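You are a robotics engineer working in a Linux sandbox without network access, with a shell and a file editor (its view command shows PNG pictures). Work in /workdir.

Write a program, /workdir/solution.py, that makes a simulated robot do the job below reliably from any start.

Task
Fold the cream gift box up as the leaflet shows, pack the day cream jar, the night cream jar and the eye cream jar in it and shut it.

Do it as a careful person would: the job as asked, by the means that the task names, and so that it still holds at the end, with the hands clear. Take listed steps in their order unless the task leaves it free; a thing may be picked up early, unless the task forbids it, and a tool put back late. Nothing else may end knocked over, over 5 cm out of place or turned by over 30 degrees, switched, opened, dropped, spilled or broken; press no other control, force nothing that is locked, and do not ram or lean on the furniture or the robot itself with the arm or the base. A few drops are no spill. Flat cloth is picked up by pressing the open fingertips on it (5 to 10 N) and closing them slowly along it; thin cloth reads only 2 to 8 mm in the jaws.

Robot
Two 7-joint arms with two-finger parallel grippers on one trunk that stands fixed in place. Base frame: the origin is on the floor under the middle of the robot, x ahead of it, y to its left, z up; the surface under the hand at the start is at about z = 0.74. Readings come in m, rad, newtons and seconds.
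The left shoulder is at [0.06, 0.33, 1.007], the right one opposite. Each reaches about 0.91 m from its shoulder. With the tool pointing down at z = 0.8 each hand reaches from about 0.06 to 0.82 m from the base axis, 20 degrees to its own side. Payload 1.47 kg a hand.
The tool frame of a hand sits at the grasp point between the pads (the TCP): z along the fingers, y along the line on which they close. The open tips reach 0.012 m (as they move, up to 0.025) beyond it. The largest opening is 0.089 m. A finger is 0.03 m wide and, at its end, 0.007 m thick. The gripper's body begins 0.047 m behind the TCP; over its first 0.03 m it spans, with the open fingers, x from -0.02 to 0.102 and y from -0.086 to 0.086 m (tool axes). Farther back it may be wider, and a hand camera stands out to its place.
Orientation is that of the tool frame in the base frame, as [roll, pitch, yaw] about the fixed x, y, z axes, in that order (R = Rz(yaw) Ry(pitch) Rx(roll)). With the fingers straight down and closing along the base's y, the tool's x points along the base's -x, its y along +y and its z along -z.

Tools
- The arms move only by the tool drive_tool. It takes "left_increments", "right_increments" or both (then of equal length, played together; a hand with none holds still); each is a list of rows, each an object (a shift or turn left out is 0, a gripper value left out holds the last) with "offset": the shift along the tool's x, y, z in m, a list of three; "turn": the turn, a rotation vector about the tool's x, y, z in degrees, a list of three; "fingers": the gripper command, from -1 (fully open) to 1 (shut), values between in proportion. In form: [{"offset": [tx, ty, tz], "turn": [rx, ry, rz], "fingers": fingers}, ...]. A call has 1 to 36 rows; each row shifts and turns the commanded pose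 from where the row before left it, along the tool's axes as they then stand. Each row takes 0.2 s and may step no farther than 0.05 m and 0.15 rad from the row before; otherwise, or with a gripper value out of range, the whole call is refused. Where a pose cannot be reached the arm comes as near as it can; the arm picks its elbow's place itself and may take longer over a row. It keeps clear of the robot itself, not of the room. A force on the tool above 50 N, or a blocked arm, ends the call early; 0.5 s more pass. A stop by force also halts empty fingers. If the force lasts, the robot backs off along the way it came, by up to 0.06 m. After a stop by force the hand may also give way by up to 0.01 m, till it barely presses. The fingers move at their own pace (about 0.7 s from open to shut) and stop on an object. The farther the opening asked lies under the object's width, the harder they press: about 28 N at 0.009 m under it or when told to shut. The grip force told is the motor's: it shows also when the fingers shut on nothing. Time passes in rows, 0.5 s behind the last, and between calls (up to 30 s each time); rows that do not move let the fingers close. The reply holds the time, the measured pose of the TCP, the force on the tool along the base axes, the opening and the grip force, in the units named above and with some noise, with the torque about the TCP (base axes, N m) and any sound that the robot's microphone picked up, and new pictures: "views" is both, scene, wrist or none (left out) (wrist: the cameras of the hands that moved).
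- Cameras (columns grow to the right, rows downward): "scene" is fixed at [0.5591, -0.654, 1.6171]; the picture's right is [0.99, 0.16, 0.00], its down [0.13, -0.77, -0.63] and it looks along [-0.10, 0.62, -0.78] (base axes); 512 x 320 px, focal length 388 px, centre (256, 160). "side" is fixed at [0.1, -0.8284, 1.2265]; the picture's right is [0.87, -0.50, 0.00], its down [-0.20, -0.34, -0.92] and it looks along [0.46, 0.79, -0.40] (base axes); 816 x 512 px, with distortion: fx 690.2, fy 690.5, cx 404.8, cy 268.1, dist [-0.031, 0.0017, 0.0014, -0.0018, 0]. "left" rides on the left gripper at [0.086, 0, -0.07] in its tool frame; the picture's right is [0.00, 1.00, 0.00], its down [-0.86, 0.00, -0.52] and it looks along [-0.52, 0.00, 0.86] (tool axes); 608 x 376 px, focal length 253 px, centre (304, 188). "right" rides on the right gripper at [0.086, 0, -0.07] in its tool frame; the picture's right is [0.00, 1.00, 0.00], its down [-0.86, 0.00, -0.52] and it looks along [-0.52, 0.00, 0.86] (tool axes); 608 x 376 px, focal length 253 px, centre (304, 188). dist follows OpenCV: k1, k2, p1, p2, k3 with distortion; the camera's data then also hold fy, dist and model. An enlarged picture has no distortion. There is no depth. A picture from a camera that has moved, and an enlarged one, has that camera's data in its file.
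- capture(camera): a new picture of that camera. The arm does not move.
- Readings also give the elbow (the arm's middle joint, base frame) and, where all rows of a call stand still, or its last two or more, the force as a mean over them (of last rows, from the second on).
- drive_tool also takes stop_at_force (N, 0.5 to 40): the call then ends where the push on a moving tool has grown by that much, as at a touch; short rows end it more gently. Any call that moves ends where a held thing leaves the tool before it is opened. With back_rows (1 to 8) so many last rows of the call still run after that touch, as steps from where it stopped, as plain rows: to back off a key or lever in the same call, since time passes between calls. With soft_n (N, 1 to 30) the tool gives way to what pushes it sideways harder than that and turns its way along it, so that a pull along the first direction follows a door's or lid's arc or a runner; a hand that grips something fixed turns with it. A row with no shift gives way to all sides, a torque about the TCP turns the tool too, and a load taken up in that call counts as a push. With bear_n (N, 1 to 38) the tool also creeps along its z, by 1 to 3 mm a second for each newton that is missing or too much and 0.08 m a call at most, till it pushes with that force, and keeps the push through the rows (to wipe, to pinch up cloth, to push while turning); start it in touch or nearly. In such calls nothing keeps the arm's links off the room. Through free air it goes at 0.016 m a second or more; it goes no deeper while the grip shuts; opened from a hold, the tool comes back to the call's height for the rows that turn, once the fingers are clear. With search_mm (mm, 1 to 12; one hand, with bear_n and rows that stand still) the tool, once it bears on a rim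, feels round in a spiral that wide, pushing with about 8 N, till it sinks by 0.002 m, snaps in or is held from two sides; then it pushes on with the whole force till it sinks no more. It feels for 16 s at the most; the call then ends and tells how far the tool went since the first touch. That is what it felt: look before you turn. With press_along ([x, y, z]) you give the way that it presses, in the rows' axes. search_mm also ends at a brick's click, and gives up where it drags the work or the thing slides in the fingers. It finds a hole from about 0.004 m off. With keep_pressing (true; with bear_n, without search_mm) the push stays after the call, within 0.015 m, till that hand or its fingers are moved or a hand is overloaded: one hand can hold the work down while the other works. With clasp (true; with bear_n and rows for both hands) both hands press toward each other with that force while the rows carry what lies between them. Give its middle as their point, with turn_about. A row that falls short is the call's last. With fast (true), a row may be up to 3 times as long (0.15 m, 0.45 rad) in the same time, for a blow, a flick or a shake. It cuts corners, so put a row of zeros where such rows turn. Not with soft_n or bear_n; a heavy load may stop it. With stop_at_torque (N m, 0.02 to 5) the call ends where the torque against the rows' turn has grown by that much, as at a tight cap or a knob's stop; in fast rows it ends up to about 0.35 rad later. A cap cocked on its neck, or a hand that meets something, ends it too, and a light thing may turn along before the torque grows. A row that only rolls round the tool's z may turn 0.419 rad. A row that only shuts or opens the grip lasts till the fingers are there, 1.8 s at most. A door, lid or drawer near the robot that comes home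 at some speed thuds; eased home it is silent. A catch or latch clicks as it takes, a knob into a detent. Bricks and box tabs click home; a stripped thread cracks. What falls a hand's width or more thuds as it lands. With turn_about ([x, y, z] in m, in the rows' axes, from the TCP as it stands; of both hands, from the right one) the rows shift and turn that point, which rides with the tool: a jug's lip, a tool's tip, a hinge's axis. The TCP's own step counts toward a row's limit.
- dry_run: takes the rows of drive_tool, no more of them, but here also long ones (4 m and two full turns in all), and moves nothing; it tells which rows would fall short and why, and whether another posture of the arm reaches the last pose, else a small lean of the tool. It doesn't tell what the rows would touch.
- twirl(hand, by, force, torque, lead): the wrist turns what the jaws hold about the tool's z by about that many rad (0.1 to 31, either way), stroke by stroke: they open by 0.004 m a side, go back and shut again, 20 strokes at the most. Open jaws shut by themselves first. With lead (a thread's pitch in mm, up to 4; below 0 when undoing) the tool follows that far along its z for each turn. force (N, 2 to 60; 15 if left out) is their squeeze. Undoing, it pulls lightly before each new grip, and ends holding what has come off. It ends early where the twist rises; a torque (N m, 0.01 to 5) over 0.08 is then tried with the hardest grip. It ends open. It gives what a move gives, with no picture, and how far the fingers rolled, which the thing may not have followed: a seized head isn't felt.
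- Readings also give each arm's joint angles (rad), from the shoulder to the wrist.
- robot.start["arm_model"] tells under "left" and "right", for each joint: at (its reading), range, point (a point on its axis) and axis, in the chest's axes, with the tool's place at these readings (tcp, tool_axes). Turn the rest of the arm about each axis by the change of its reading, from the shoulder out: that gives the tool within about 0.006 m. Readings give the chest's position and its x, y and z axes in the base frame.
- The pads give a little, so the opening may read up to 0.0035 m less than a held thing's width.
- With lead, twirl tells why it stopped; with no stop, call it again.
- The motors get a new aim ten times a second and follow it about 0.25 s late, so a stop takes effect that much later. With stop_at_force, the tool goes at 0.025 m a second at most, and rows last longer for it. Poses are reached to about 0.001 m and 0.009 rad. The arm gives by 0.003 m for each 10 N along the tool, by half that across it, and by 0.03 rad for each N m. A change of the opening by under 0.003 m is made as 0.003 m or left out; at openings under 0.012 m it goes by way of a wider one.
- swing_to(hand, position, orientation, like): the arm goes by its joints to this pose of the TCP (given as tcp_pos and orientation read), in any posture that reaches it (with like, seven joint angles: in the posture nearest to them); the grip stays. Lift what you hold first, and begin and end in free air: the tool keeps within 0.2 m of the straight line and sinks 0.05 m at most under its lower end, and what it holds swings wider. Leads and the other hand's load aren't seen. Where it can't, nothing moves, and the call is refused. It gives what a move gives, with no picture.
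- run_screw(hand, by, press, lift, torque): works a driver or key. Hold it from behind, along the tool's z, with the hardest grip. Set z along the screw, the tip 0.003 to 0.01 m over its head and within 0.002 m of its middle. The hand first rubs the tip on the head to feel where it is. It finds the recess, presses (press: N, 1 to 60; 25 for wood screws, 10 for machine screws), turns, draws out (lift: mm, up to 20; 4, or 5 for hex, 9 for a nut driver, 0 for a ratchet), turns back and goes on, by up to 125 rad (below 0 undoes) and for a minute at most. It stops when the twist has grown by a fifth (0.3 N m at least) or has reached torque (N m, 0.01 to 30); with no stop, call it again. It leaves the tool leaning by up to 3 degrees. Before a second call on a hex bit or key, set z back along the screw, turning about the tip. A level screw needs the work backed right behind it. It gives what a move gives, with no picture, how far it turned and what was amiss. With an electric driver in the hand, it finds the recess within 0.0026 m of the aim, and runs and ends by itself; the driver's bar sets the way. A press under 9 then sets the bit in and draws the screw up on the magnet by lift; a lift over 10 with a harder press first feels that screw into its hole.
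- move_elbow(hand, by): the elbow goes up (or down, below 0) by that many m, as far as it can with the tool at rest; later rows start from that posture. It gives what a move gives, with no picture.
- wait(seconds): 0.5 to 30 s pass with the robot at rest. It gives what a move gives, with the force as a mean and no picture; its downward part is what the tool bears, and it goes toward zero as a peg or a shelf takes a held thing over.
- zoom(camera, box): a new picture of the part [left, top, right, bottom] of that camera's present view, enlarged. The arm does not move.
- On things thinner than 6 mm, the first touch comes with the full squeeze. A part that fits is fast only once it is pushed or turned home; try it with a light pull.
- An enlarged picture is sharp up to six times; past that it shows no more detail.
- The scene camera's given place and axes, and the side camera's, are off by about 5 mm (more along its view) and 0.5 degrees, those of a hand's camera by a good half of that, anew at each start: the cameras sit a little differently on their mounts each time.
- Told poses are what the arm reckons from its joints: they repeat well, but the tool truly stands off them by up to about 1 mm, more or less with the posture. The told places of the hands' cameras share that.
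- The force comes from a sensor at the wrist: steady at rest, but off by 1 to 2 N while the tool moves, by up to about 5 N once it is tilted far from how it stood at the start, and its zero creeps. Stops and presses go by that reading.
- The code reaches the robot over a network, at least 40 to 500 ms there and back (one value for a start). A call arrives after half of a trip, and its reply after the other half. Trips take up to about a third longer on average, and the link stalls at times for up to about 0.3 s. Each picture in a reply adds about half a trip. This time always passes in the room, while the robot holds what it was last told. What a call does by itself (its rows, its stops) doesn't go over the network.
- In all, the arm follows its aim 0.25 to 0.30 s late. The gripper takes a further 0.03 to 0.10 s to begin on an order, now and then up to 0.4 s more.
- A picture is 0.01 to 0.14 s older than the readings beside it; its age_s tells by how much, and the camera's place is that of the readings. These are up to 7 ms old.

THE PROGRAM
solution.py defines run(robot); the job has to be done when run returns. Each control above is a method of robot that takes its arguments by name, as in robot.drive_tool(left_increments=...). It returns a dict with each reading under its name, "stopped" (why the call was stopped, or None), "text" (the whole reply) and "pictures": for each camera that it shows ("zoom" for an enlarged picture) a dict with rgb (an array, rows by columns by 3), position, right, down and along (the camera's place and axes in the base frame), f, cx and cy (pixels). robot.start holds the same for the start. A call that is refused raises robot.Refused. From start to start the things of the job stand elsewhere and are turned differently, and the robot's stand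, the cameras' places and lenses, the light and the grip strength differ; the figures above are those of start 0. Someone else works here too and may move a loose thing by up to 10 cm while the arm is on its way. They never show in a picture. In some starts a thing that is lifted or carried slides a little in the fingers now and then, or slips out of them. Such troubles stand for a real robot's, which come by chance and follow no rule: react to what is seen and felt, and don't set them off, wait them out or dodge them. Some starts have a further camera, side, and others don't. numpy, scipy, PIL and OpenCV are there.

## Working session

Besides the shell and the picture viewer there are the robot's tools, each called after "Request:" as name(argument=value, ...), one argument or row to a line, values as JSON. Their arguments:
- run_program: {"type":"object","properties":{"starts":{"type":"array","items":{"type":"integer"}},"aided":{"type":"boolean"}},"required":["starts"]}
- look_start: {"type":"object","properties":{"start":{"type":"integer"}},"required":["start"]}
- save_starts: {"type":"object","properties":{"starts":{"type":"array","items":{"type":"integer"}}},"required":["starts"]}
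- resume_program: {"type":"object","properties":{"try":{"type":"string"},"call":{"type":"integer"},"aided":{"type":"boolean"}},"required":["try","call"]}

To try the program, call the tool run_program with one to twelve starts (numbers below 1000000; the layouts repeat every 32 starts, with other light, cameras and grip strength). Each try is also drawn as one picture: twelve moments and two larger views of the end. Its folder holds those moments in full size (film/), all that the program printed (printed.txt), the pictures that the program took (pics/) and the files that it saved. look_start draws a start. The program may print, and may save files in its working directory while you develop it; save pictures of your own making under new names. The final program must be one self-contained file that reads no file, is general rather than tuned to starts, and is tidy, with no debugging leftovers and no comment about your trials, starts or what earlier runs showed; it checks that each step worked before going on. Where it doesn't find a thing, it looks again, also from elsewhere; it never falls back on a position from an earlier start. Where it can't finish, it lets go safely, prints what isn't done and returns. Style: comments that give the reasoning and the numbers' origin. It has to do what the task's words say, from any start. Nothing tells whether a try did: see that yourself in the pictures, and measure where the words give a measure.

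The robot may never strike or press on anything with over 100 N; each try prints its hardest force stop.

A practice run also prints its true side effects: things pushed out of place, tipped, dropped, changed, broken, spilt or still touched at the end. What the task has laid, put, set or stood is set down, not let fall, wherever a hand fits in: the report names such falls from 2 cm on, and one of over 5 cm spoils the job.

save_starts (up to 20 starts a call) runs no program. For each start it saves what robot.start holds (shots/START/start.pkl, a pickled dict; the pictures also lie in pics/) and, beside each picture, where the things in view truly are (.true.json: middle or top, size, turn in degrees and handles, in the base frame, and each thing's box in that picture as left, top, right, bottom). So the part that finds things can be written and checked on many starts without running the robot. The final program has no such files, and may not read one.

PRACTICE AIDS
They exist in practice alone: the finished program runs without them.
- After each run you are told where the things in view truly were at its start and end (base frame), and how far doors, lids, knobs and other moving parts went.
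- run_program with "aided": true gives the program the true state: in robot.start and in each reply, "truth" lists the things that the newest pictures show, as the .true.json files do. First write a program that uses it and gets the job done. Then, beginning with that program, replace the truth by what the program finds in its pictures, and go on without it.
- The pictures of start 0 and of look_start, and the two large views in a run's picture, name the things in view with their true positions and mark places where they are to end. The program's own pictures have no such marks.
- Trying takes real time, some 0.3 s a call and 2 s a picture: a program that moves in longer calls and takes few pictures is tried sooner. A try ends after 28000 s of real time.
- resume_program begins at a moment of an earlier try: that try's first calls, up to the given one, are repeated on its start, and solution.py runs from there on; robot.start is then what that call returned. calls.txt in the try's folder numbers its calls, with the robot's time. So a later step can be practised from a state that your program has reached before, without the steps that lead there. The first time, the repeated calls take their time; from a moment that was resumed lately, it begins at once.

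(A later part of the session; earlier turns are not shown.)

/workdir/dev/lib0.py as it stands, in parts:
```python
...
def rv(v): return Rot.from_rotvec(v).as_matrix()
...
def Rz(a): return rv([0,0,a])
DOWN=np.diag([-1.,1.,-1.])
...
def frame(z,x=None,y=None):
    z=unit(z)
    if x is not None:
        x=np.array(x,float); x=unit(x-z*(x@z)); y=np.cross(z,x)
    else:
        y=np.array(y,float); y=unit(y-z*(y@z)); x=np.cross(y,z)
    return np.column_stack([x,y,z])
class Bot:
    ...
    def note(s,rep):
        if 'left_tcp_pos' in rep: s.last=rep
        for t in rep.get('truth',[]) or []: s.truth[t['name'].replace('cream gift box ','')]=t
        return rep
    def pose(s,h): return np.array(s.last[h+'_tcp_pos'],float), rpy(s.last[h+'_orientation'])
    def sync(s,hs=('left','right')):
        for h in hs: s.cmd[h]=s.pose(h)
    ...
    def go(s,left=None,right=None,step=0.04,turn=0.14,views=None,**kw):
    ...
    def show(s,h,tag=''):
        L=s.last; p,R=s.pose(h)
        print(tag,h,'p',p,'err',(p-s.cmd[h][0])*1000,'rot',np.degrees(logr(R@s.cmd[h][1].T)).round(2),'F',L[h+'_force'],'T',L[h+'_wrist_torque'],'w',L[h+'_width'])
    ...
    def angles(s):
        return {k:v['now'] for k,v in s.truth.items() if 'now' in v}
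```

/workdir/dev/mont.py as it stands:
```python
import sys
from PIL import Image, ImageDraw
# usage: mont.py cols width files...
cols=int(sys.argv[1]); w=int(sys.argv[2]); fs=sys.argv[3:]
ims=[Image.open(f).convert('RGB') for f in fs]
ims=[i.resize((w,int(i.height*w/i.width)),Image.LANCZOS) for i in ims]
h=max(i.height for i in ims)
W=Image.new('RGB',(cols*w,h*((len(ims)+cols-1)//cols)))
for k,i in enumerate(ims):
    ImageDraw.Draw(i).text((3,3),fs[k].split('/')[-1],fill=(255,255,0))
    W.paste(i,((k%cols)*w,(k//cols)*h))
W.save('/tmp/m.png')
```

View /tmp/m.png

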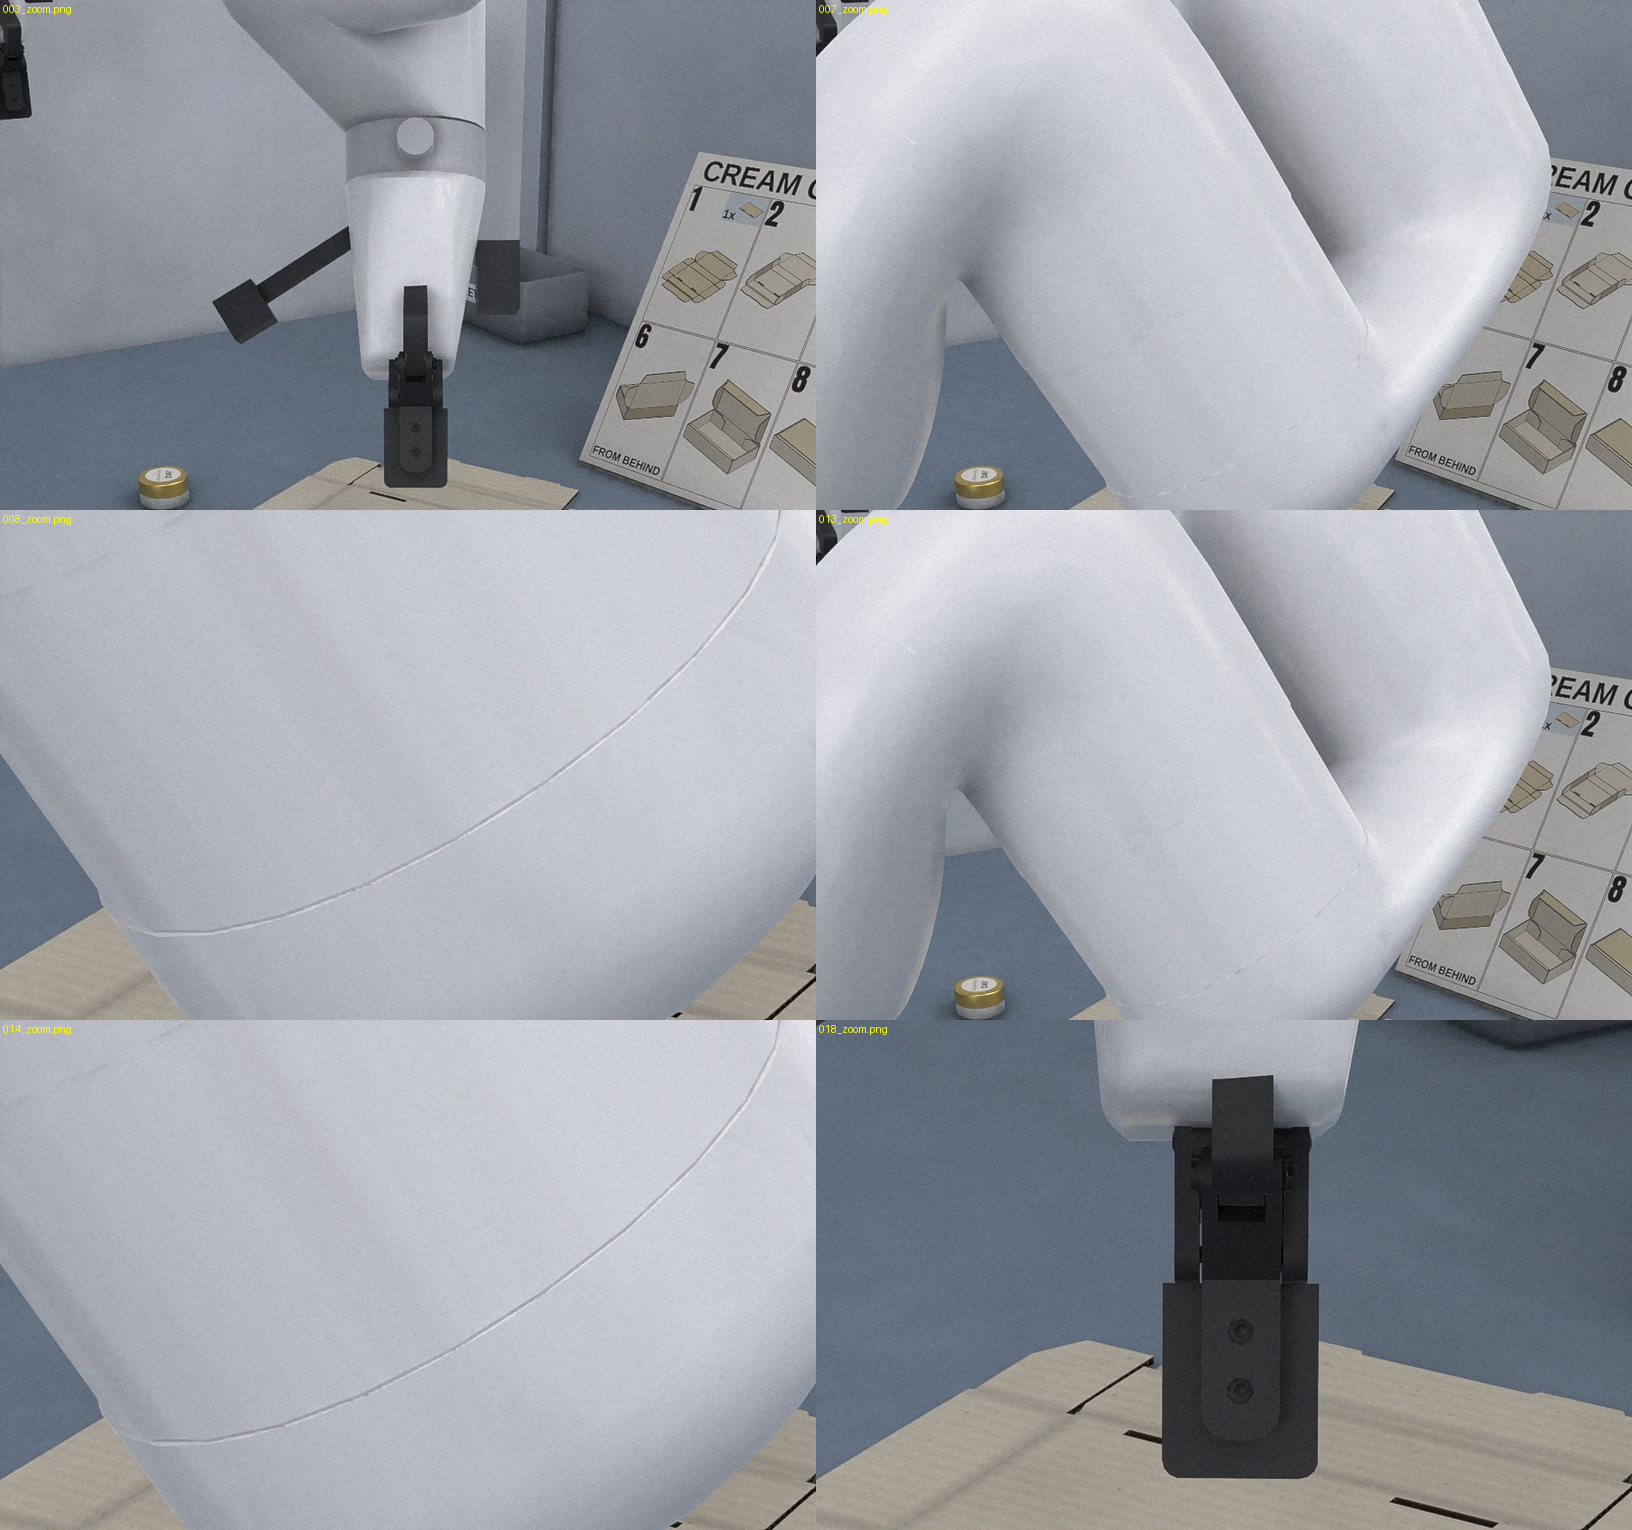

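```bash
cd /workdir/dev; cat > e2.py <<'E'
def run(robot):
    b=Bot(robot)
    c=robot.start['pictures']['side']
    p=c['position']+c['along']*0.92+c['down']*-0.06
    b.go(right=[([0.2,-0.25,1.25],DOWN)])
    def shot():
        b.note(robot.zoom(camera='side',box=[265,60,545,250]))
        print(b.last['left_tcp_pos'],b.last['left_orientation'],b.last['left_width'])
    R=frame(c['down'],x=-c['along'])
    b.go(left=[(p,R),(p,R),(p,R)]); shot()
    b.go(left=[(p,R,0)]); shot()
    b.go(left=[(p,R,1)]); shot()
    b.note(robot.zoom(camera='side',box=[345,170,465,250]))
    # touch the table
    b.go(left=[([0.5,0.3,0.9],DOWN),([0.5,0.3,0.78],DOWN)]);b.show('left')
    r=b.go(left=[([0.5,0.3,0.75],DOWN)],stop_at_force=3);b.show('left');print(r['text'][:400])
    for i in range(2):
        r=b.go(left=[(None,None)]);b.show('left')
    r=b.go(left=[(b.cmd['left'][0]-[0,0,0.003],None)]);b.show('left')
    for i in range(3):
        r=b.go(left=[(None,None)]);b.show('left')
    r=b.go(left=[(b.cmd['left'][0]-[0,0,0.002],None)]);b.show('left')
    r=b.go(right=[(b.cmd['right'][0]-[0,0,0.002],None)]);b.show('left')
    r=b.go(left=[(b.cmd['left'][0]+[0.01,0,0.0],None)]);b.show('left')
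    r=b.go(left=[(b.cmd['left'][0]+[0.01,0,0.0],None)]);b.show('left')
    r=b.go(left=[(b.cmd['left'][0]+[0.0,0,0.02],None)]);b.show('left')
    for g in (0.5,0,-0.5,-1):
        b.go(left=[([0.5,0.3,0.77],DOWN,g)]); b.go(left=[(None,None)]*3)
        r=b.go(left=[([0.5,0.3,0.74],DOWN)],stop_at_force=2);b.show('left',g)
E
cat lib0.py e2.py > ../solution.py
```

```text
(no output)
```

Request:
run_program(
  starts=[0],
  aided=true,
)

```text
start 0: the program ran to its end; ended at 41 s after 33 calls; force stops 0; side effects: none; picture: runs/006_start0/film.png
truly, at the start (base frame, m): cream gift box middle [0.588, 0.023, 0.741], turned 119.0 degrees; day cream jar middle [0.44, 0.186, 0.752], turned 67.0 degrees; cream gift box inside top [0.587, 0.022, 0.743], turned 119.0 degrees; night cream jar middle [0.637, -0.213, 0.752], turned 129.0 degrees; eye cream jar middle [0.363, -0.269, 0.752], turned 146.0 degrees; cream gift box left lid wing middle [0.504, -0.141, 0.741], turned to 0.0 degrees (shut 90.0, open 0.0); cream gift box lid flap middle [0.396, -0.084, 0.741], turned to 0.0 degrees (shut 90.0, open 0.0); cream gift box lid middle [0.456, -0.05, 0.741], turned to -0.0 degrees (shut 90.0, open 0.0); cream gift box right back ear middle [0.466, 0.084, 0.741], turned to 0.0 degrees (shut 90.0, open 0.0); cream gift box left back ear middle [0.575, -0.113, 0.741], turned to 0.0 degrees (shut 90.0, open 0.0); cream gift box right side middle [0.533, 0.122, 0.741], turned to 0.0 degrees (shut 90.0, open 0.0); cream gift box right lid wing middle [0.404, 0.038, 0.741], turned to 0.0 degrees (shut 90.0, open 0.0); cream gift box back wall middle [0.52, -0.015, 0.741], turned to -0.0 degrees (shut 90.0, open 0.0); cream gift box right front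 ear middle [0.603, 0.161, 0.741], turned to -0.0 degrees (shut 90.0, open 0.0); cream gift box left side middle [0.643, -0.076, 0.741], turned to 0.0 degrees (shut 90.0, open 0.0); cream gift box front wall middle [0.657, 0.061, 0.741], turned to -0.0 degrees (shut 90.0, open 0.0)
truly, at the end (base frame, m): cream gift box middle [0.588, 0.023, 0.741], turned 119.0 degrees; day cream jar middle [0.44, 0.186, 0.752], turned 67.0 degrees; cream gift box inside top [0.587, 0.022, 0.743], turned 119.0 degrees; night cream jar middle [0.637, -0.213, 0.752], turned 129.0 degrees; eye cream jar middle [0.363, -0.269, 0.752], turned 146.0 degrees; cream gift box right front ear middle [0.603, 0.161, 0.741], turned to -0.0 degrees (shut 90.0, open 0.0); cream gift box right side middle [0.533, 0.122, 0.741], turned to 0.0 degrees (shut 90.0, open 0.0); cream gift box right back ear middle [0.466, 0.084, 0.741], turned to 0.0 degrees (shut 90.0, open 0.0); cream gift box right lid wing middle [0.404, 0.038, 0.741], turned to 0.0 degrees (shut 90.0, open 0.0); cream gift box front wall middle [0.657, 0.061, 0.741], turned to -0.0 degrees (shut 90.0, open 0.0); cream gift box wall top middle [0.678, 0.073, 0.741], turned to -0.0 degrees (shut 90.0, open 0.0); cream gift box inner wall middle [0.7, 0.085, 0.741], turned to 0.0 degrees (shut 90.0, open 0.0); cream gift box back wall middle [0.52, -0.015, 0.741], turned to -0.0 degrees (shut 90.0, open 0.0); cream gift box lid middle [0.456, -0.05, 0.741], turned to -0.0 degrees (shut 90.0, open 0.0); cream gift box lid flap middle [0.396, -0.084, 0.741], turned to 0.0 degrees (shut 90.0, open 0.0); cream gift box left front ear middle [0.713, -0.036, 0.741], turned to -0.0 degrees (shut 90.0, open 0.0)
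truly, parts that move: cream gift box left lid wing turns from 90 (shut) to 0 (open) degrees: 0 at the start, 0 to 0 on the way, 0 at the end; cream gift box lid flap turns from 90 (shut) to 0 (open) degrees: 0 at the start, 0 to 0 on the way, 0 at the end; cream gift box lid turns from 90 (shut) to 0 (open) degrees: -0 at the start, -0 to -0 on the way, -0 at the end; cream gift box right back ear turns from 90 (shut) to 0 (open) degrees: 0 at the start, 0 to 0 on the way, 0 at the end; cream gift box left back ear turns from 90 (shut) to 0 (open) degrees: 0 at the start, 0 to 0 on the way, 0 at the end; cream gift box right side turns from 90 (shut) to 0 (open) degrees: 0 at the start, 0 to 0 on the way, 0 at the end; cream gift box right lid wing turns from 90 (shut) to 0 (open) degrees: 0 at the start, 0 to 0 on the way, 0 at the end; cream gift box back wall turns from 90 (shut) to 0 (open) degrees: -0 at the start, -0 to -0 on the way, -0 at the end
.2, -0.2496, 1.2499]
right_orientation: [-3.14, 0.002, 3.14]
right_force: [0.3, 
 left p [0.4997 0.2994 0.7642] err [ 0.  -0.1  0. ] rot [-0.11  0.    0.  ] F [0.3, 0.1, 0.2] T [0.02, 0.02, 0.01] w 0.0
 left p [0.4997 0.2994 0.7642] err [ 0.  -0.1  0. ] rot [-0.11  0.    0.  ] F [0.4, 0.0, 0.2] T [0.01, 0.04, 0.0] w 0.0
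 left p [0.4997 0.2994 0.7641] err [ 0.  -0.1  2.9] rot [0. 0. 0.] F [-2.8, 1.0, 7.8] T [0.03, 0.09, 0.03] w 0.0
 left p [0.4997 0.2994 0.7641] err [ 0.  -0.1  2.9] rot [0. 0. 0.] F [-2.8, 1.0, 7.8] T [0.04, 0.1, 0.02] w 0.0
 left p [0.4997 0.2994 0.7641] err [ 0.  -0.1  2.9] rot [0. 0. 0.] F [-2.8, 1.0, 7.8] T [0.04, 0.09, 0.02] w 0.0
 left p [0.4997 0.2994 0.7641] err [ 0.  -0.1  2.9] rot [0. 0. 0.] F [-2.8, 0.9, 7.9] T [0.04, 0.09, 0.03] w 0.0
 left p [0.4997 0.2994 0.7641] err [ 0.  -0.1  4.9] rot [ 0.06 -0.   -0.  ] F [-5.0, 1.7, 13.1] T [0.05, 0.12, 0.01] w 0.0
 left p [0.4997 0.2994 0.7641] err [ 0.  -0.1  4.9] rot [ 0.06 -0.   -0.  ] F [-5.0, 1.7, 13.1] T [0.06, 0.13, 0.02] w 0.0
 left p [0.5081 0.2986 0.7642] err [-1.6 -0.9  5. ] rot [ 0.    0.11 -0.11] F [-7.7, 0.8, 13.2] T [0.06, 0.09, 0.02] w 0.0
 left p [0.5189 0.2983 0.7643] err [-0.8 -1.2  5.1] rot [ 0.   -0.   -0.11] F [-8.3, 0.8, 14.9] T [0.03, 0.23, 0.01] w 0.0
 left p [0.5191 0.3001 0.779 ] err [-0.6  0.6 -0.2] rot [-0.11  0.    0.06] F [0.2, 0.3, 0.1] T [-0.03, 0.04, 0.01] w 0.0
STOP stopped in row 1 (left hand): the force on the tool changed by as much as was asked; the commanded pose now lies on the row's line, as far along as the tool got
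0.5 left p [0.4997 0.2998 0.765 ] err [0. 0. 0.] rot [0. 0. 0.] F [-0.1, 0.2, 1.1] T [0.02, 0.03, 0.02] w 0.0219
STOP stopped in row 1 (left hand): the force on the tool changed by as much as was asked; the commanded pose now lies on the row's line, as far along as the tool got
0 left p [0.5007 0.2997 0.7637] err [0. 0. 0.] rot [0. 0. 0.] F [0.0, 0.1, 0.1] T [0.02, 0.01, 0.0] w 0.044
STOP stopped in row 1 (left hand): the force on the tool changed by as much as was asked; the commanded pose now lies on the row's line, as far along as the tool got
-0.5 left p [0.4998 0.2999 0.7614] err [0. 0. 0.] rot [0. 0. 0.] F [-1.0, -1.3, 5.0] T [0.01, 0.11, 0.1] w 0.0575
STOP stopped in row 1 (left hand): the force on the tool changed by as much as was asked; the commanded pose now lies on the row's line, as far along as the tool got
-1 left p [0.4997 0.3007 0.7525] err [0. 0. 0.] rot [0. 0. 0.] F [-0.1, 0.8, 1.4] T [-0.01, 0.04, -0.01] w 0.0883
```

```bash
cd /workdir; cd $(ls -d runs/* | tail -1); cat printed.txt; cd pics; cat $(ls *zoom.json | head -1); python3 /workdir/dev/mont.py 2 816 $(ls *zoom.png)
```

```text
[0.5351, -0.0769, 0.9175] [3.138, -0.41, -2.096] 0.0888
[0.535, -0.0767, 0.9177] [3.138, -0.41, -2.096] 0.044
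[0.5351, -0.0767, 0.9177] [3.138, -0.41, -2.096] 0.0
 left p [0.499  0.2994 0.7796] err [-1.  -0.6 -0.4] rot [-0.21  0.23 -0.21] F [0.0, -0.2, -0.2] T [0.04, 0.01, 0.01] w 0.0
STOP stopped in row 1 (left hand): the force on the tool changed by as much as was asked; the commanded pose now lies on the row's line, as far along as the tool got
 left p [0.4997 0.2995 0.7642] err [0. 0. 0.] rot [0. 0. 0.] F [0.2, 0.3, 0.6] T [0.03, 0.01, 0.01] w 0.0
time_s: 14.6
left_tcp_pos: [0.4997, 0.2995, 0.7642]
left_orientation: [-3.14, -0.002, 3.14]
left_force: [0.2, 0.3, 0.6]
left_wrist_torque: [0.03, 0.01, 0.01]
left_width: 0.0
left_grasp_force: 23.1
left_joint angles: [-1.061, 0.649, 1.114, 2.29, -0.902, 0.759, -2.442]
left_elbow: [0.196, 0.478, 1.2271]
right_tcp_pos: [0.2, -0.2496, 1.2499]
right_orientation: [-3.14, 0.002, 3.14]
right_force: [0.3, 
 left p [0.4997 0.2994 0.7642] err [ 0.  -0.1  0. ] rot [-0.11  0.    0.  ] F [0.3, 0.1, 0.2] T [0.02, 0.02, 0.01] w 0.0
 left p [0.4997 0.2994 0.7642] err [ 0.  -0.1  0. ] rot [-0.11  0.    0.  ] F [0.4, 0.0, 0.2] T [0.01, 0.04, 0.0] w 0.0
 left p [0.4997 0.2994 0.7641] err [ 0.  -0.1  2.9] rot [0. 0. 0.] F [-2.8, 1.0, 7.8] T [0.03, 0.09, 0.03] w 0.0
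 left p [0.4997 0.2994 0.7641] err [ 0.  -0.1  2.9] rot [0. 0. 0.] F [-2.8, 1.0, 7.8] T [0.04, 0.1, 0.02] w 0.0
 left p [0.4997 0.2994 0.7641] err [ 0.  -0.1  2.9] rot [0. 0. 0.] F [-2.8, 1.0, 7.8] T [0.04, 0.09, 0.02] w 0.0
 left p [0.4997 0.2994 0.7641] err [ 0.  -0.1  2.9] rot [0. 0. 0.] F [-2.8, 0.9, 7.9] T [0.04, 0.09, 0.03] w 0.0
 left p [0.4997 0.2994 0.7641] err [ 0.  -0.1  4.9] rot [ 0.06 -0.   -0.  ] F [-5.0, 1.7, 13.1] T [0.05, 0.12, 0.01] w 0.0
 left p [0.4997 0.2994 0.7641] err [ 0.  -0.1  4.9] rot [ 0.06 -0.   -0.  ] F [-5.0, 1.7, 13.1] T [0.06, 0.13, 0.02] w 0.0
 left p [0.5081 0.2986 0.7642] err [-1.6 -0.9  5. ] rot [ 0.    0.11 -0.11] F [-7.7, 0.8, 13.2] T [0.06, 0.09, 0.02] w 0.0
 left p [0.5189 0.2983 0.7643] err [-0.8 -1.2  5.1] rot [ 0.   -0.   -0.11] F [-8.3, 0.8, 14.9] T [0.03, 0.23, 0.01] w 0.0
 left p [0.5191 0.3001 0.779 ] err [-0.6  0.6 -0.2] rot [-0.11  0.    0.06] F [0.2, 0.3, 0.1] T [-0.03, 0.04, 0.01] w 0.0
STOP stopped in row 1 (left hand): the force on the tool changed by as much as was asked; the commanded pose now lies on the row's line, as far along as the tool got
0.5 left p [0.4997 0.2998 0.765 ] err [0. 0. 0.] rot [0. 0. 0.] F [-0.1, 0.2, 1.1] T [0.02, 0.03, 0.02] w 0.0219
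STOP stopped in row 1 (left hand): the force on the tool changed by as much as was asked; the commanded pose now lies on the row's line, as far along as the tool got
0 left p [0.5007 0.2997 0.7637] err [0. 0. 0.] rot [0. 0. 0.] F [0.0, 0.1, 0.1] T [0.02, 0.01, 0.0] w 0.044
STOP stopped in row 1 (left hand): the force on the tool changed by as much as was asked; the commanded pose now lies on the row's line, as far along as the tool got
-0.5 left p [0.4998 0.2999 0.7614] err [0. 0. 0.] rot [0. 0. 0.] F [-1.0, -1.3, 5.0] T [0.01, 0.11, 0.1] w 0.0575
STOP stopped in row 1 (left hand): the force on the tool changed by as much as was asked; the commanded pose now lies on the row's line, as far along as the tool got
-1 left p [0.4997 0.3007 0.7525] err [0. 0. 0.] rot [0. 0. 0.] F [-0.1, 0.8, 1.4] T [-0.01, 0.04, -0.01] w 0.0883
{"position": [0.1, -0.8284, 1.2265], "right": [0.8654, -0.5011, 0.0], "down": [-0.1984, -0.3426, -0.9183], "along": [0.4602, 0.7947, -0.3959], "f": 1840.5, "cx": 406.6, "cy": 558.0, "age_s": 0.069}
```

View /tmp/m.png

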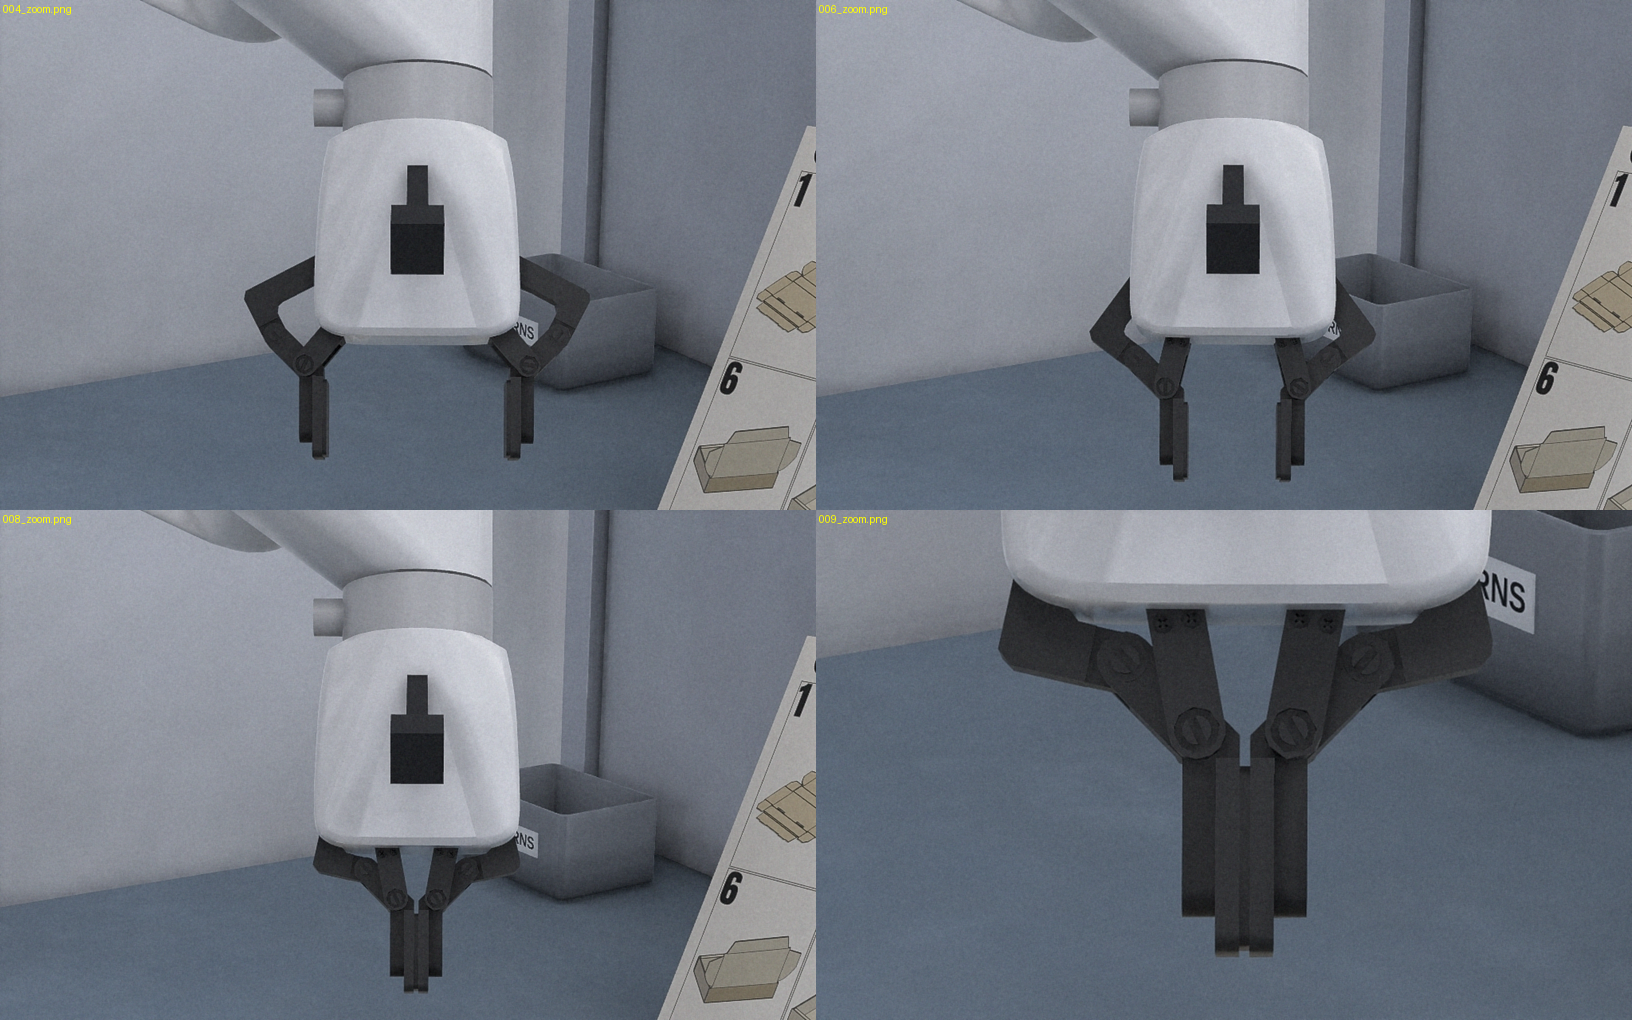

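```bash
cd /workdir/dev; cat >> lib0.py <<'E'
PIV={'back wall':(0,56.6),'front wall':(0,-56.6),'inner wall':(0,-106.5),'left back ear':(-113.7,53.2),'left front ear':(-113.7,-53.2),'left lid wing':(-86.9,151.3),'left side':(-91.5,0),'lid':(0,99.6),'lid flap':(0,202.7),'right back ear':(113.7,53.2),'right front ear':(113.7,-53.2),'right lid wing':(86.9,151.3),'right side':(91.5,0),'wall top':(0,-99.6)}
def flat_pose(b):
    A=[(0,0)];B=[b.truth['cream gift box']['centre'][:2]]
    for k,v in PIV.items():
        if k in b.truth: A.append(v);B.append(b.truth[k]['pivot'][:2])
    A=np.array(A)/1000;B=np.array(B); a=A-A.mean(0);c=B-B.mean(0)
    th=math.atan2((a[:,0]*c[:,1]-a[:,1]*c[:,0]).sum(),(a*c).sum())
    R=Rz(th); return np.r_[B.mean(0)-R[:2,:2]@A.mean(0),0.74],R
def tiplen(w): return float(np.interp(w,[0,.022,.044,.06,.075,.0888],[.0243,.0247,.0235,.0208,.0170,.0123]))
E
cat > e3.py <<'E'
def run(robot):
    b=Bot(robot)
    c,B=flat_pose(b)
    P=lambda x,y,z:c+B@np.array([x,y,z])/1000
    R0=B@Rz(np.pi/2)@DOWN
    def at(pt,R,off): return (pt-R@np.array(off)/1000,R)
    def ang(tag):
        b.note(robot.zoom(camera='side',box=[200,170,640,446]))
        print(tag,{k:v for k,v in b.angles().items() if abs(v)>0.5},b.truth['cream gift box']['centre'],b.truth['cream gift box']['tilt'],'F',b.last['right_force'],b.last['left_force'])
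    RL=rv(B[:,1]*-0.35)@R0
    RR=rv(B[:,1]*0.05)@R0
    tip=[0,6.2,24.3]
    b.go(left=[at(P(-30,0,100),RL,[0,6.2,24.3])+(1,)],right=[at(P(140,0,100),RR,tip)+(1,)])
    b.go(left=[at(P(-30,0,10),RL,[0,6.2,24.3])],right=[at(P(140,0,5),RR,tip)])
    b.go(left=[at(P(-30,0,-1),RL,[0,6.2,24.3])],right=[at(P(140,0,1.0),RR,tip)]); b.show('left'); b.show('right')
    b.go(right=[at(P(128,0,1.0),RR,tip)],stop_at_force=2); b.show('right')
    p,R=b.pose('right'); q=B.T@(p+R@np.array(tip)/1000-c)*1000; print('touch',q)
    r=q[0]-91.5-0.8
    for th in (0,5,10,20,30,45,60,75,90):
        t=np.radians(th); rr=r-(0 if th<40 else 8)
        b.go(right=[at(P(91.5+rr*np.cos(t)+1.5*np.sin(t),0,1+rr*np.sin(t)),RR,tip)],step=0.003); ang(th)
    b.go(right=[at(P(125,0,40),RR,tip)],step=0.005); ang('rel')
    robot.wait(seconds=10); ang('10s')
    b.go(right=[at(P(91.5-15,0,30),RR,tip)],step=0.005); ang('over')
    b.go(right=[at(P(125,0,40),RR,tip)],step=0.005); ang('rel')
    b.go(right=[at(P(91.5,0,30),RR,tip),at(P(91.5-28,0,25),RR,tip)],step=0.005); ang('over')
    b.go(right=[at(P(125,0,40),RR,tip)],step=0.005); ang('rel')
    robot.wait(seconds=30); ang('30s')
    robot.wait(seconds=30); ang('60s')
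E
cat lib0.py e3.py > ../solution.py
```

```text
(no output)
```

Request:
run_program(
  starts=[13],
  aided=true,
)

```text
start 13: the program ran to its end; ended at 106 s after 38 calls; force stops 0; side effects: trial box is still touched; picture: runs/007_start13/film.png
truly, at the start (base frame, m): cream gift box middle [0.523, 0.017, 0.741], turned -95.0 degrees; day cream jar middle [0.575, 0.256, 0.752], turned 108.0 degrees; cream gift box inside top [0.524, 0.017, 0.743], turned -95.0 degrees; night cream jar middle [0.422, -0.286, 0.752], turned 10.0 degrees; eye cream jar middle [0.637, -0.306, 0.752], turned 155.0 degrees; cream gift box left front ear middle [0.453, 0.137, 0.741], turned to -0.0 degrees (shut 90.0, open 0.0); cream gift box front wall middle [0.445, 0.024, 0.741], turned to -0.0 degrees (shut 90.0, open 0.0); cream gift box wall top middle [0.42, 0.026, 0.741], turned to -0.0 degrees (shut 90.0, open 0.0); cream gift box inner wall middle [0.396, 0.029, 0.741], turned to 0.0 degrees (shut 90.0, open 0.0); cream gift box left side middle [0.533, 0.13, 0.741], turned to 0.0 degrees (shut 90.0, open 0.0); cream gift box left back ear middle [0.61, 0.123, 0.741], turned to 0.0 degrees (shut 90.0, open 0.0); cream gift box back wall middle [0.601, 0.011, 0.741], turned to -0.0 degrees (shut 90.0, open 0.0); cream gift box right front ear middle [0.433, -0.088, 0.741], turned to -0.0 degrees (shut 90.0, open 0.0); cream gift box right side middle [0.513, -0.095, 0.741], turned to 0.0 degrees (shut 90.0, open 0.0); cream gift box right back ear middle [0.59, -0.102, 0.741], turned to 0.0 degrees (shut 90.0, open 0.0); cream gift box left lid wing middle [0.685, 0.106, 0.741], turned to 0.0 degrees (shut 90.0, open 0.0)
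truly, at the end (base frame, m): cream gift box middle [0.523, 0.017, 0.741], turned -95.0 degrees; day cream jar middle [0.575, 0.256, 0.752], turned 108.0 degrees; cream gift box inside top [0.525, 0.017, 0.743], turned -95.0 degrees; night cream jar middle [0.422, -0.286, 0.752], turned 10.0 degrees; eye cream jar middle [0.637, -0.306, 0.752], turned 155.0 degrees; cream gift box right side middle [0.513, -0.096, 0.741], turned to 0.0 degrees (shut 90.0, open 0.0); cream gift box left side middle [0.533, 0.13, 0.742], turned to 0.0 degrees (shut 90.0, open 0.0); cream gift box front wall middle [0.445, 0.024, 0.741], turned to 0.0 degrees (shut 90.0, open 0.0); cream gift box back wall middle [0.601, 0.01, 0.741], turned to 0.0 degrees (shut 90.0, open 0.0); cream gift box right back ear middle [0.591, -0.102, 0.742], turned to 0.0 degrees (shut 90.0, open 0.0); cream gift box right front ear middle [0.433, -0.089, 0.742], turned to 0.0 degrees (shut 90.0, open 0.0); cream gift box wall top middle [0.421, 0.026, 0.741], turned to -0.0 degrees (shut 90.0, open 0.0); cream gift box left back ear middle [0.61, 0.123, 0.742], turned to 0.0 degrees (shut 90.0, open 0.0); cream gift box left front ear middle [0.453, 0.137, 0.742], turned to -0.0 degrees (shut 90.0, open 0.0); cream gift box inner wall middle [0.396, 0.028, 0.741], turned to -0.0 degrees (shut 90.0, open 0.0); cream gift box lid middle [0.674, 0.004, 0.741], turned to -0.0 degrees (shut 90.0, open 0.0)
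truly, parts that move: cream gift box left front ear turns from 90 (shut) to 0 (open) degrees: -0 at the start, -0 to -0 on the way, -0 at the end; cream gift box front wall turns from 90 (shut) to 0 (open) degrees: -0 at the start, -0 to -0 on the way, 0 at the end; cream gift box wall top turns from 90 (shut) to 0 (open) degrees: -0 at the start, -0 to -0 on the way, -0 at the end; cream gift box inner wall turns from 90 (shut) to 0 (open) degrees: 0 at the start, 0 to 0 on the way, -0 at the end; cream gift box left side turns from 90 (shut) to 0 (open) degrees: 0 at the start, 0 to 0 on the way, 0 at the end; cream gift box left back ear turns from 90 (shut) to 0 (open) degrees: 0 at the start, 0 to 0 on the way, 0 at the end; cream gift box back wall turns from 90 (shut) to 0 (open) degrees: -0 at the start, -0 to -0 on the way, 0 at the end; cream gift box right front ear turns from 90 (shut) to 0 (open) degrees: -0 at the start, -0 to -0 on the way, 0 at the end
 left p [0.5258 0.0502 0.7669] err [0.1221 0.5135 2.9473] rot [ 0.   -0.23  0.12] F [-0.9, 0.6, 4.6] T [0.0, 0.05, -0.02] w 0.0
 right p [ 0.5092 -0.1296  0.7654] err [-0.7264 -0.0623  0.4402] rot [-0.08  0.01  0.23] F [0.0, 0.0, 0.1] T [0.0, 0.0, 0.0] w 0.0
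STOP stopped in row 1 (right hand): the force on the tool changed by as much as was asked; the commanded pose now lies on the row's line, as far along as the tool got
 right p [ 0.5104 -0.1224  0.7664] err [0. 0. 0.] rot [0. 0. 0.] F [0.5, 0.5, 1.5] T [0.01, 0.0, 0.0] w 0.0
touch [132.8339  -0.1354   2.4447]
0 {} [0.523, 0.017, 0.741] 0 F [-0.6, 0.0, 4.5] [0.1, 0.0, 1.2]
5 {} [0.523, 0.017, 0.741] 0 F [0.1, 0.0, 0.1] [-0.1, 0.1, 1.3]
10 {} [0.523, 0.017, 0.741] 0 F [0.0, 0.0, -0.2] [0.0, 0.2, 1.1]
20 {} [0.523, 0.017, 0.741] 0 F [-0.1, 0.1, -0.1] [0.1, -0.1, 1.1]
30 {} [0.523, 0.017, 0.741] 0 F [0.0, 0.0, -0.2] [0.0, 0.0, 1.3]
45 {} [0.523, 0.017, 0.741] 0 F [0.0, -0.1, 0.0] [0.0, 0.0, 1.3]
60 {} [0.523, 0.017, 0.741] 0 F [-0.1, -0.3, 0.0] [0.1, -0.1, 1.1]
75 {} [0.523, 0.017, 0.741] 0 F [0.0, 0.0, 0.1] [0.0, -0.1, 1.2]
90 {} [0.523, 0.017, 0.741] 0 F [-0.2, -0.1, -0.1] [0.0, -0.1, 1.4]
rel {} [0.523, 0.017, 0.741] 0 F [0.2, -0.1, 0.0] [0.1, 0.1, 1.2]
10s {} [0.523, 0.017, 0.741] 0 F [0.2, -0.1, 0.0] [0.1, 0.1, 1.2]
over {} [0.523, 0.017, 0.741] 0 F [-0.2, -0.1, 0.2] [0.1, 0.2, 1.1]
rel {} [0.523, 0.017, 0.741] 0 F [0.0, 0.1, -0.2] [0.0, 0.2, 1.3]
over {} [0.523, 0.017, 0.741] 0 F [-0.2, 0.0, 0.2] [0.2, 0.1, 1.0]
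rel {} [0.523, 0.017, 0.741] 0 F [0.0, 0.2, -0.1] [0.0, 0.1, 1.5]
30s {} [0.523, 0.017, 0.741] 0 F [0.0, 0.2, -0.1] [0.0, 0.1, 1.5]
60s {} [0.523, 0.017, 0.741] 0 F [0.0, 0.2, -0.1] [0.0, 0.1, 1.5]
```

```bash
cd /workdir/dev; cat > e3.py <<'E'
def run(robot):
    b=Bot(robot)
    c,B=flat_pose(b)
    P=lambda x,y,z:c+B@np.array([x,y,z])/1000
    R0=B@Rz(np.pi/2)@DOWN
    def at(pt,R,off): return (pt-R@np.array(off)/1000,R)
    def ang(tag):
        b.note(robot.zoom(camera='side',box=[200,170,640,446]))
        print(tag,{k:v for k,v in b.angles().items() if abs(v)>0.5},b.truth['cream gift box']['tilt'],'F',b.last['right_force'],b.last['left_force'])
    RL=rv(B[:,1]*-0.45)@R0
    RR=rv(B[:,1]*0.09)@R0
    tip=[0,-44.4,12.3]
    b.go(left=[at(P(-60,0,100),RL,[0,6.2,24.3])+(1,)],right=[at(P(140,0,100),RR,tip)+(-1,)])
    b.go(left=[at(P(-60,0,10),RL,[0,6.2,24.3])],right=[at(P(140,0,5),RR,tip)])
    b.go(left=[at(P(-60,0,-2),RL,[0,6.2,24.3])],right=[at(P(140,0,0.5),RR,tip)]); b.show('left'); b.show('right')
    b.go(right=[at(P(128,0,0.5),RR,tip)],stop_at_force=2); b.show('right'); b.show('left')
    p,R=b.pose('right'); q=B.T@(p+R@np.array(tip)/1000-c)*1000; print('touch',q)
    b.sync(); b.go(left=[at(P(-60,0,-2),RL,[0,6.2,24.3])]); b.show('left')
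    r=q[0]-91.5-0.8
    for th in (0,5,10,20,30,45,60,75,90):
        t=np.radians(th); rr=r-(0 if th<40 else 8)
        b.go(right=[at(P(91.5+rr*np.cos(t)+1.5*np.sin(t),0,0.5+rr*np.sin(t)),RR,tip)],step=0.003); ang(th)
    b.go(right=[at(P(135,0,30),RR,tip)],step=0.005); ang('rel')
    robot.wait(seconds=10); ang('10s')
    b.go(right=[at(P(91.5-15,0,30),RR,tip)],step=0.005); ang('over')
    b.go(right=[at(P(135,0,30),RR,tip)],step=0.005); ang('rel')
    b.go(right=[at(P(91.5,0,30),RR,tip),at(P(91.5-25,0,20),RR,tip)],step=0.005); ang('over')
    b.go(right=[at(P(135,0,30),RR,tip)],step=0.005); ang('rel')
    robot.wait(seconds=30); ang('30s')
    robot.wait(seconds=30); ang('60s')
E
cat lib0.py e3.py > ../solution.py
```

```text
(no output)
```

Request:
run_program(
  starts=[13],
  aided=true,
)

```text
start 13: the program ran to its end; ended at 109 s after 39 calls; force stops 0; side effects: trial box is still touched; picture: runs/008_start13/film.png
truly, at the start (base frame, m): cream gift box middle [0.523, 0.017, 0.741], turned -95.0 degrees; day cream jar middle [0.575, 0.256, 0.752], turned 108.0 degrees; cream gift box inside top [0.524, 0.017, 0.743], turned -95.0 degrees; night cream jar middle [0.422, -0.286, 0.752], turned 10.0 degrees; eye cream jar middle [0.637, -0.306, 0.752], turned 155.0 degrees; cream gift box left front ear middle [0.453, 0.137, 0.741], turned to -0.0 degrees (shut 90.0, open 0.0); cream gift box front wall middle [0.445, 0.024, 0.741], turned to -0.0 degrees (shut 90.0, open 0.0); cream gift box wall top middle [0.42, 0.026, 0.741], turned to -0.0 degrees (shut 90.0, open 0.0); cream gift box inner wall middle [0.396, 0.029, 0.741], turned to 0.0 degrees (shut 90.0, open 0.0); cream gift box left side middle [0.533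, 0.13, 0.741], turned to 0.0 degrees (shut 90.0, open 0.0); cream gift box left back ear middle [0.61, 0.123, 0.741], turned to 0.0 degrees (shut 90.0, open 0.0); cream gift box back wall middle [0.601, 0.011, 0.741], turned to -0.0 degrees (shut 90.0, open 0.0); cream gift box right front ear middle [0.433, -0.088, 0.741], turned to -0.0 degrees (shut 90.0, open 0.0); cream gift box right side middle [0.513, -0.095, 0.741], turned to 0.0 degrees (shut 90.0, open 0.0); cream gift box right back ear middle [0.59, -0.102, 0.741], turned to 0.0 degrees (shut 90.0, open 0.0); cream gift box left lid wing middle [0.685, 0.106, 0.741], turned to 0.0 degrees (shut 90.0, open 0.0)
truly, at the end (base frame, m): cream gift box middle [0.526, 0.018, 0.741], turned -95.0 degrees; day cream jar middle [0.575, 0.256, 0.752], turned 108.0 degrees; cream gift box inside top [0.527, 0.018, 0.743], turned -95.0 degrees; night cream jar middle [0.422, -0.286, 0.752], turned 10.0 degrees; eye cream jar middle [0.637, -0.306, 0.752], turned 155.0 degrees; cream gift box right side middle [0.516, -0.094, 0.742], turned to 0.1 degrees (shut 90.0, open 0.0); cream gift box left side middle [0.536, 0.131, 0.742], turned to 0.1 degrees (shut 90.0, open 0.0); cream gift box right front ear middle [0.436, -0.087, 0.742], turned to 0.0 degrees (shut 90.0, open 0.0); cream gift box right back ear middle [0.593, -0.101, 0.742], turned to 0.1 degrees (shut 90.0, open 0.0); cream gift box left back ear middle [0.613, 0.124, 0.742], turned to 0.1 degrees (shut 90.0, open 0.0); cream gift box left front ear middle [0.456, 0.138, 0.742], turned to -0.0 degrees (shut 90.0, open 0.0); cream gift box front wall middle [0.448, 0.025, 0.742], turned to 0.0 degrees (shut 90.0, open 0.0); cream gift box back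 wall middle [0.604, 0.012, 0.741], turned to 0.0 degrees (shut 90.0, open 0.0); cream gift box wall top middle [0.423, 0.028, 0.742], turned to -0.0 degrees (shut 90.0, open 0.0); cream gift box inner wall middle [0.399, 0.03, 0.742], turned to -0.0 degrees (shut 90.0, open 0.0); cream gift box left lid wing middle [0.688, 0.107, 0.741], turned to 0.0 degrees (shut 90.0, open 0.0)
truly, parts that move: cream gift box left front ear turns from 90 (shut) to 0 (open) degrees: -0 at the start, -0 to -0 on the way, -0 at the end; cream gift box front wall turns from 90 (shut) to 0 (open) degrees: -0 at the start, -0 to -0 on the way, 0 at the end; cream gift box wall top turns from 90 (shut) to 0 (open) degrees: -0 at the start, -0 to -0 on the way, -0 at the end; cream gift box inner wall turns from 90 (shut) to 0 (open) degrees: 0 at the start, 0 to 0 on the way, -0 at the end; cream gift box left side turns from 90 (shut) to 0 (open) degrees: 0 at the start, 0 to 0.1 on the way, 0.1 at the end; cream gift box left back ear turns from 90 (shut) to 0 (open) degrees: 0 at the start, 0 to 0.1 on the way, 0.1 at the end; cream gift box back wall turns from 90 (shut) to 0 (open) degrees: -0 at the start, -0 to -0 on the way, 0 at the end; cream gift box right front ear turns from 90 (shut) to 0 (open) degrees: -0 at the start, -0 to -0 on the way, 0 at the end
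 left p [0.5278 0.0818 0.766 ] err [-0.7214 -0.2403  3.4223] rot [-0.05 -0.17 -0.28] F [-2.4, 0.5, 6.8] T [-0.03, 0.05, -0.03] w 0.0
 right p [ 0.5139 -0.0785  0.7573] err [-0.4495  0.7102  0.5592] rot [ 0.02 -0.12  0.23] F [0.0, 0.3, -0.1] T [-0.04, 0.0, 0.0] w 0.0888
STOP stopped in row 1 (right hand): the force on the tool changed by as much as was asked; the commanded pose now lies on the row's line, as far along as the tool got
 right p [ 0.5146 -0.0718  0.758 ] err [0. 0. 0.] rot [0. 0. 0.] F [-0.1, 0.7, 1.9] T [-0.09, 0.03, -0.01] w 0.0892
 left p [0.5278 0.0818 0.7665] err [-0.7214 -0.2403  3.9223] rot [-0.11 -0.16 -0.34] F [-0.3, -0.4, 2.0] T [0.0, 0.02, -0.02] w 0.0
touch [132.6187  -0.1914   1.8199]
 left p [0.5283 0.0816 0.7658] err [-0.2214 -0.4403  3.2223] rot [-0.11 -0.22 -0.17] F [-3.6, 1.0, 9.4] T [-0.03, 0.09, -0.08] w 0.0
0 {} 0 F [-1.1, -0.9, 4.2] [-3.3, 0.8, 9.0]
5 {} 0 F [0.1, 0.2, -0.1] [-3.3, 0.8, 9.1]
10 {} 0 F [0.1, 0.0, -0.2] [-3.2, 0.7, 9.0]
20 {} 0 F [0.2, -0.2, 0.1] [-3.1, 0.6, 8.9]
30 {} 0 F [-0.1, 0.1, -0.1] [-3.1, 0.7, 9.1]
45 {} 0 F [0.0, -0.3, 0.1] [-2.8, 0.4, 8.8]
60 {} 0 F [0.2, -0.2, 0.0] [-2.9, 0.4, 8.9]
75 {} 0 F [0.0, -0.1, 0.1] [-2.9, 0.4, 9.0]
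90 {} 0 F [0.0, -0.2, 0.0] [-2.7, 0.3, 8.7]
rel {} 0 F [-0.1, 0.1, -0.2] [-2.7, 0.5, 8.8]
10s {} 0 F [-0.1, 0.1, -0.2] [-2.7, 0.5, 8.8]
over {} 0 F [-0.2, -0.1, -0.1] [-2.0, -0.3, 8.5]
rel {} 0 F [0.0, 0.0, 0.1] [-1.7, -0.2, 8.4]
over {} 0 F [-1.5, -6.5, 3.9] [-0.4, 3.3, 7.5]
rel {} 0 F [0.0, 0.1, 0.0] [-0.6, 2.4, 8.3]
30s {} 0 F [0.0, 0.1, 0.0] [-0.6, 2.4, 8.3]
60s {} 0 F [0.0, 0.1, 0.0] [-0.6, 2.4, 8.3]
```

```bash
cd /workdir/dev; python3 - <<'E'
s=open('e3.py').read()
a=s.index("    b.go(left=[at(P(-60,0,-2)"); e=s.index("    for th in")
s=s[:a]+'''    def q():
        p,R=b.pose('right'); return (B.T@(p+R@np.array(tip)/1000-c)*1000).round(2)
    b.go(left=[at(P(-60,0,-2),RL,[0,6.2,24.3])],right=[at(P(140,0,-2.5),RR,tip)]); b.show('left'); b.show('right'); print(q())
    z0=q()[2]
    for x in (138,136,135,134,133,132.5):
        b.go(right=[at(P(x,0,z0-0.5),RR,tip)]); print(x,q(),b.last['right_force'])
        if b.last['right_force'][1]<-3: break
    r=x-91.5
'''+s[e:].replace('0.5+rr','z0+rr')
open('e3.py','w').write(s)
E
cat lib0.py e3.py > ../solution.py
```

```text
(no output)
```

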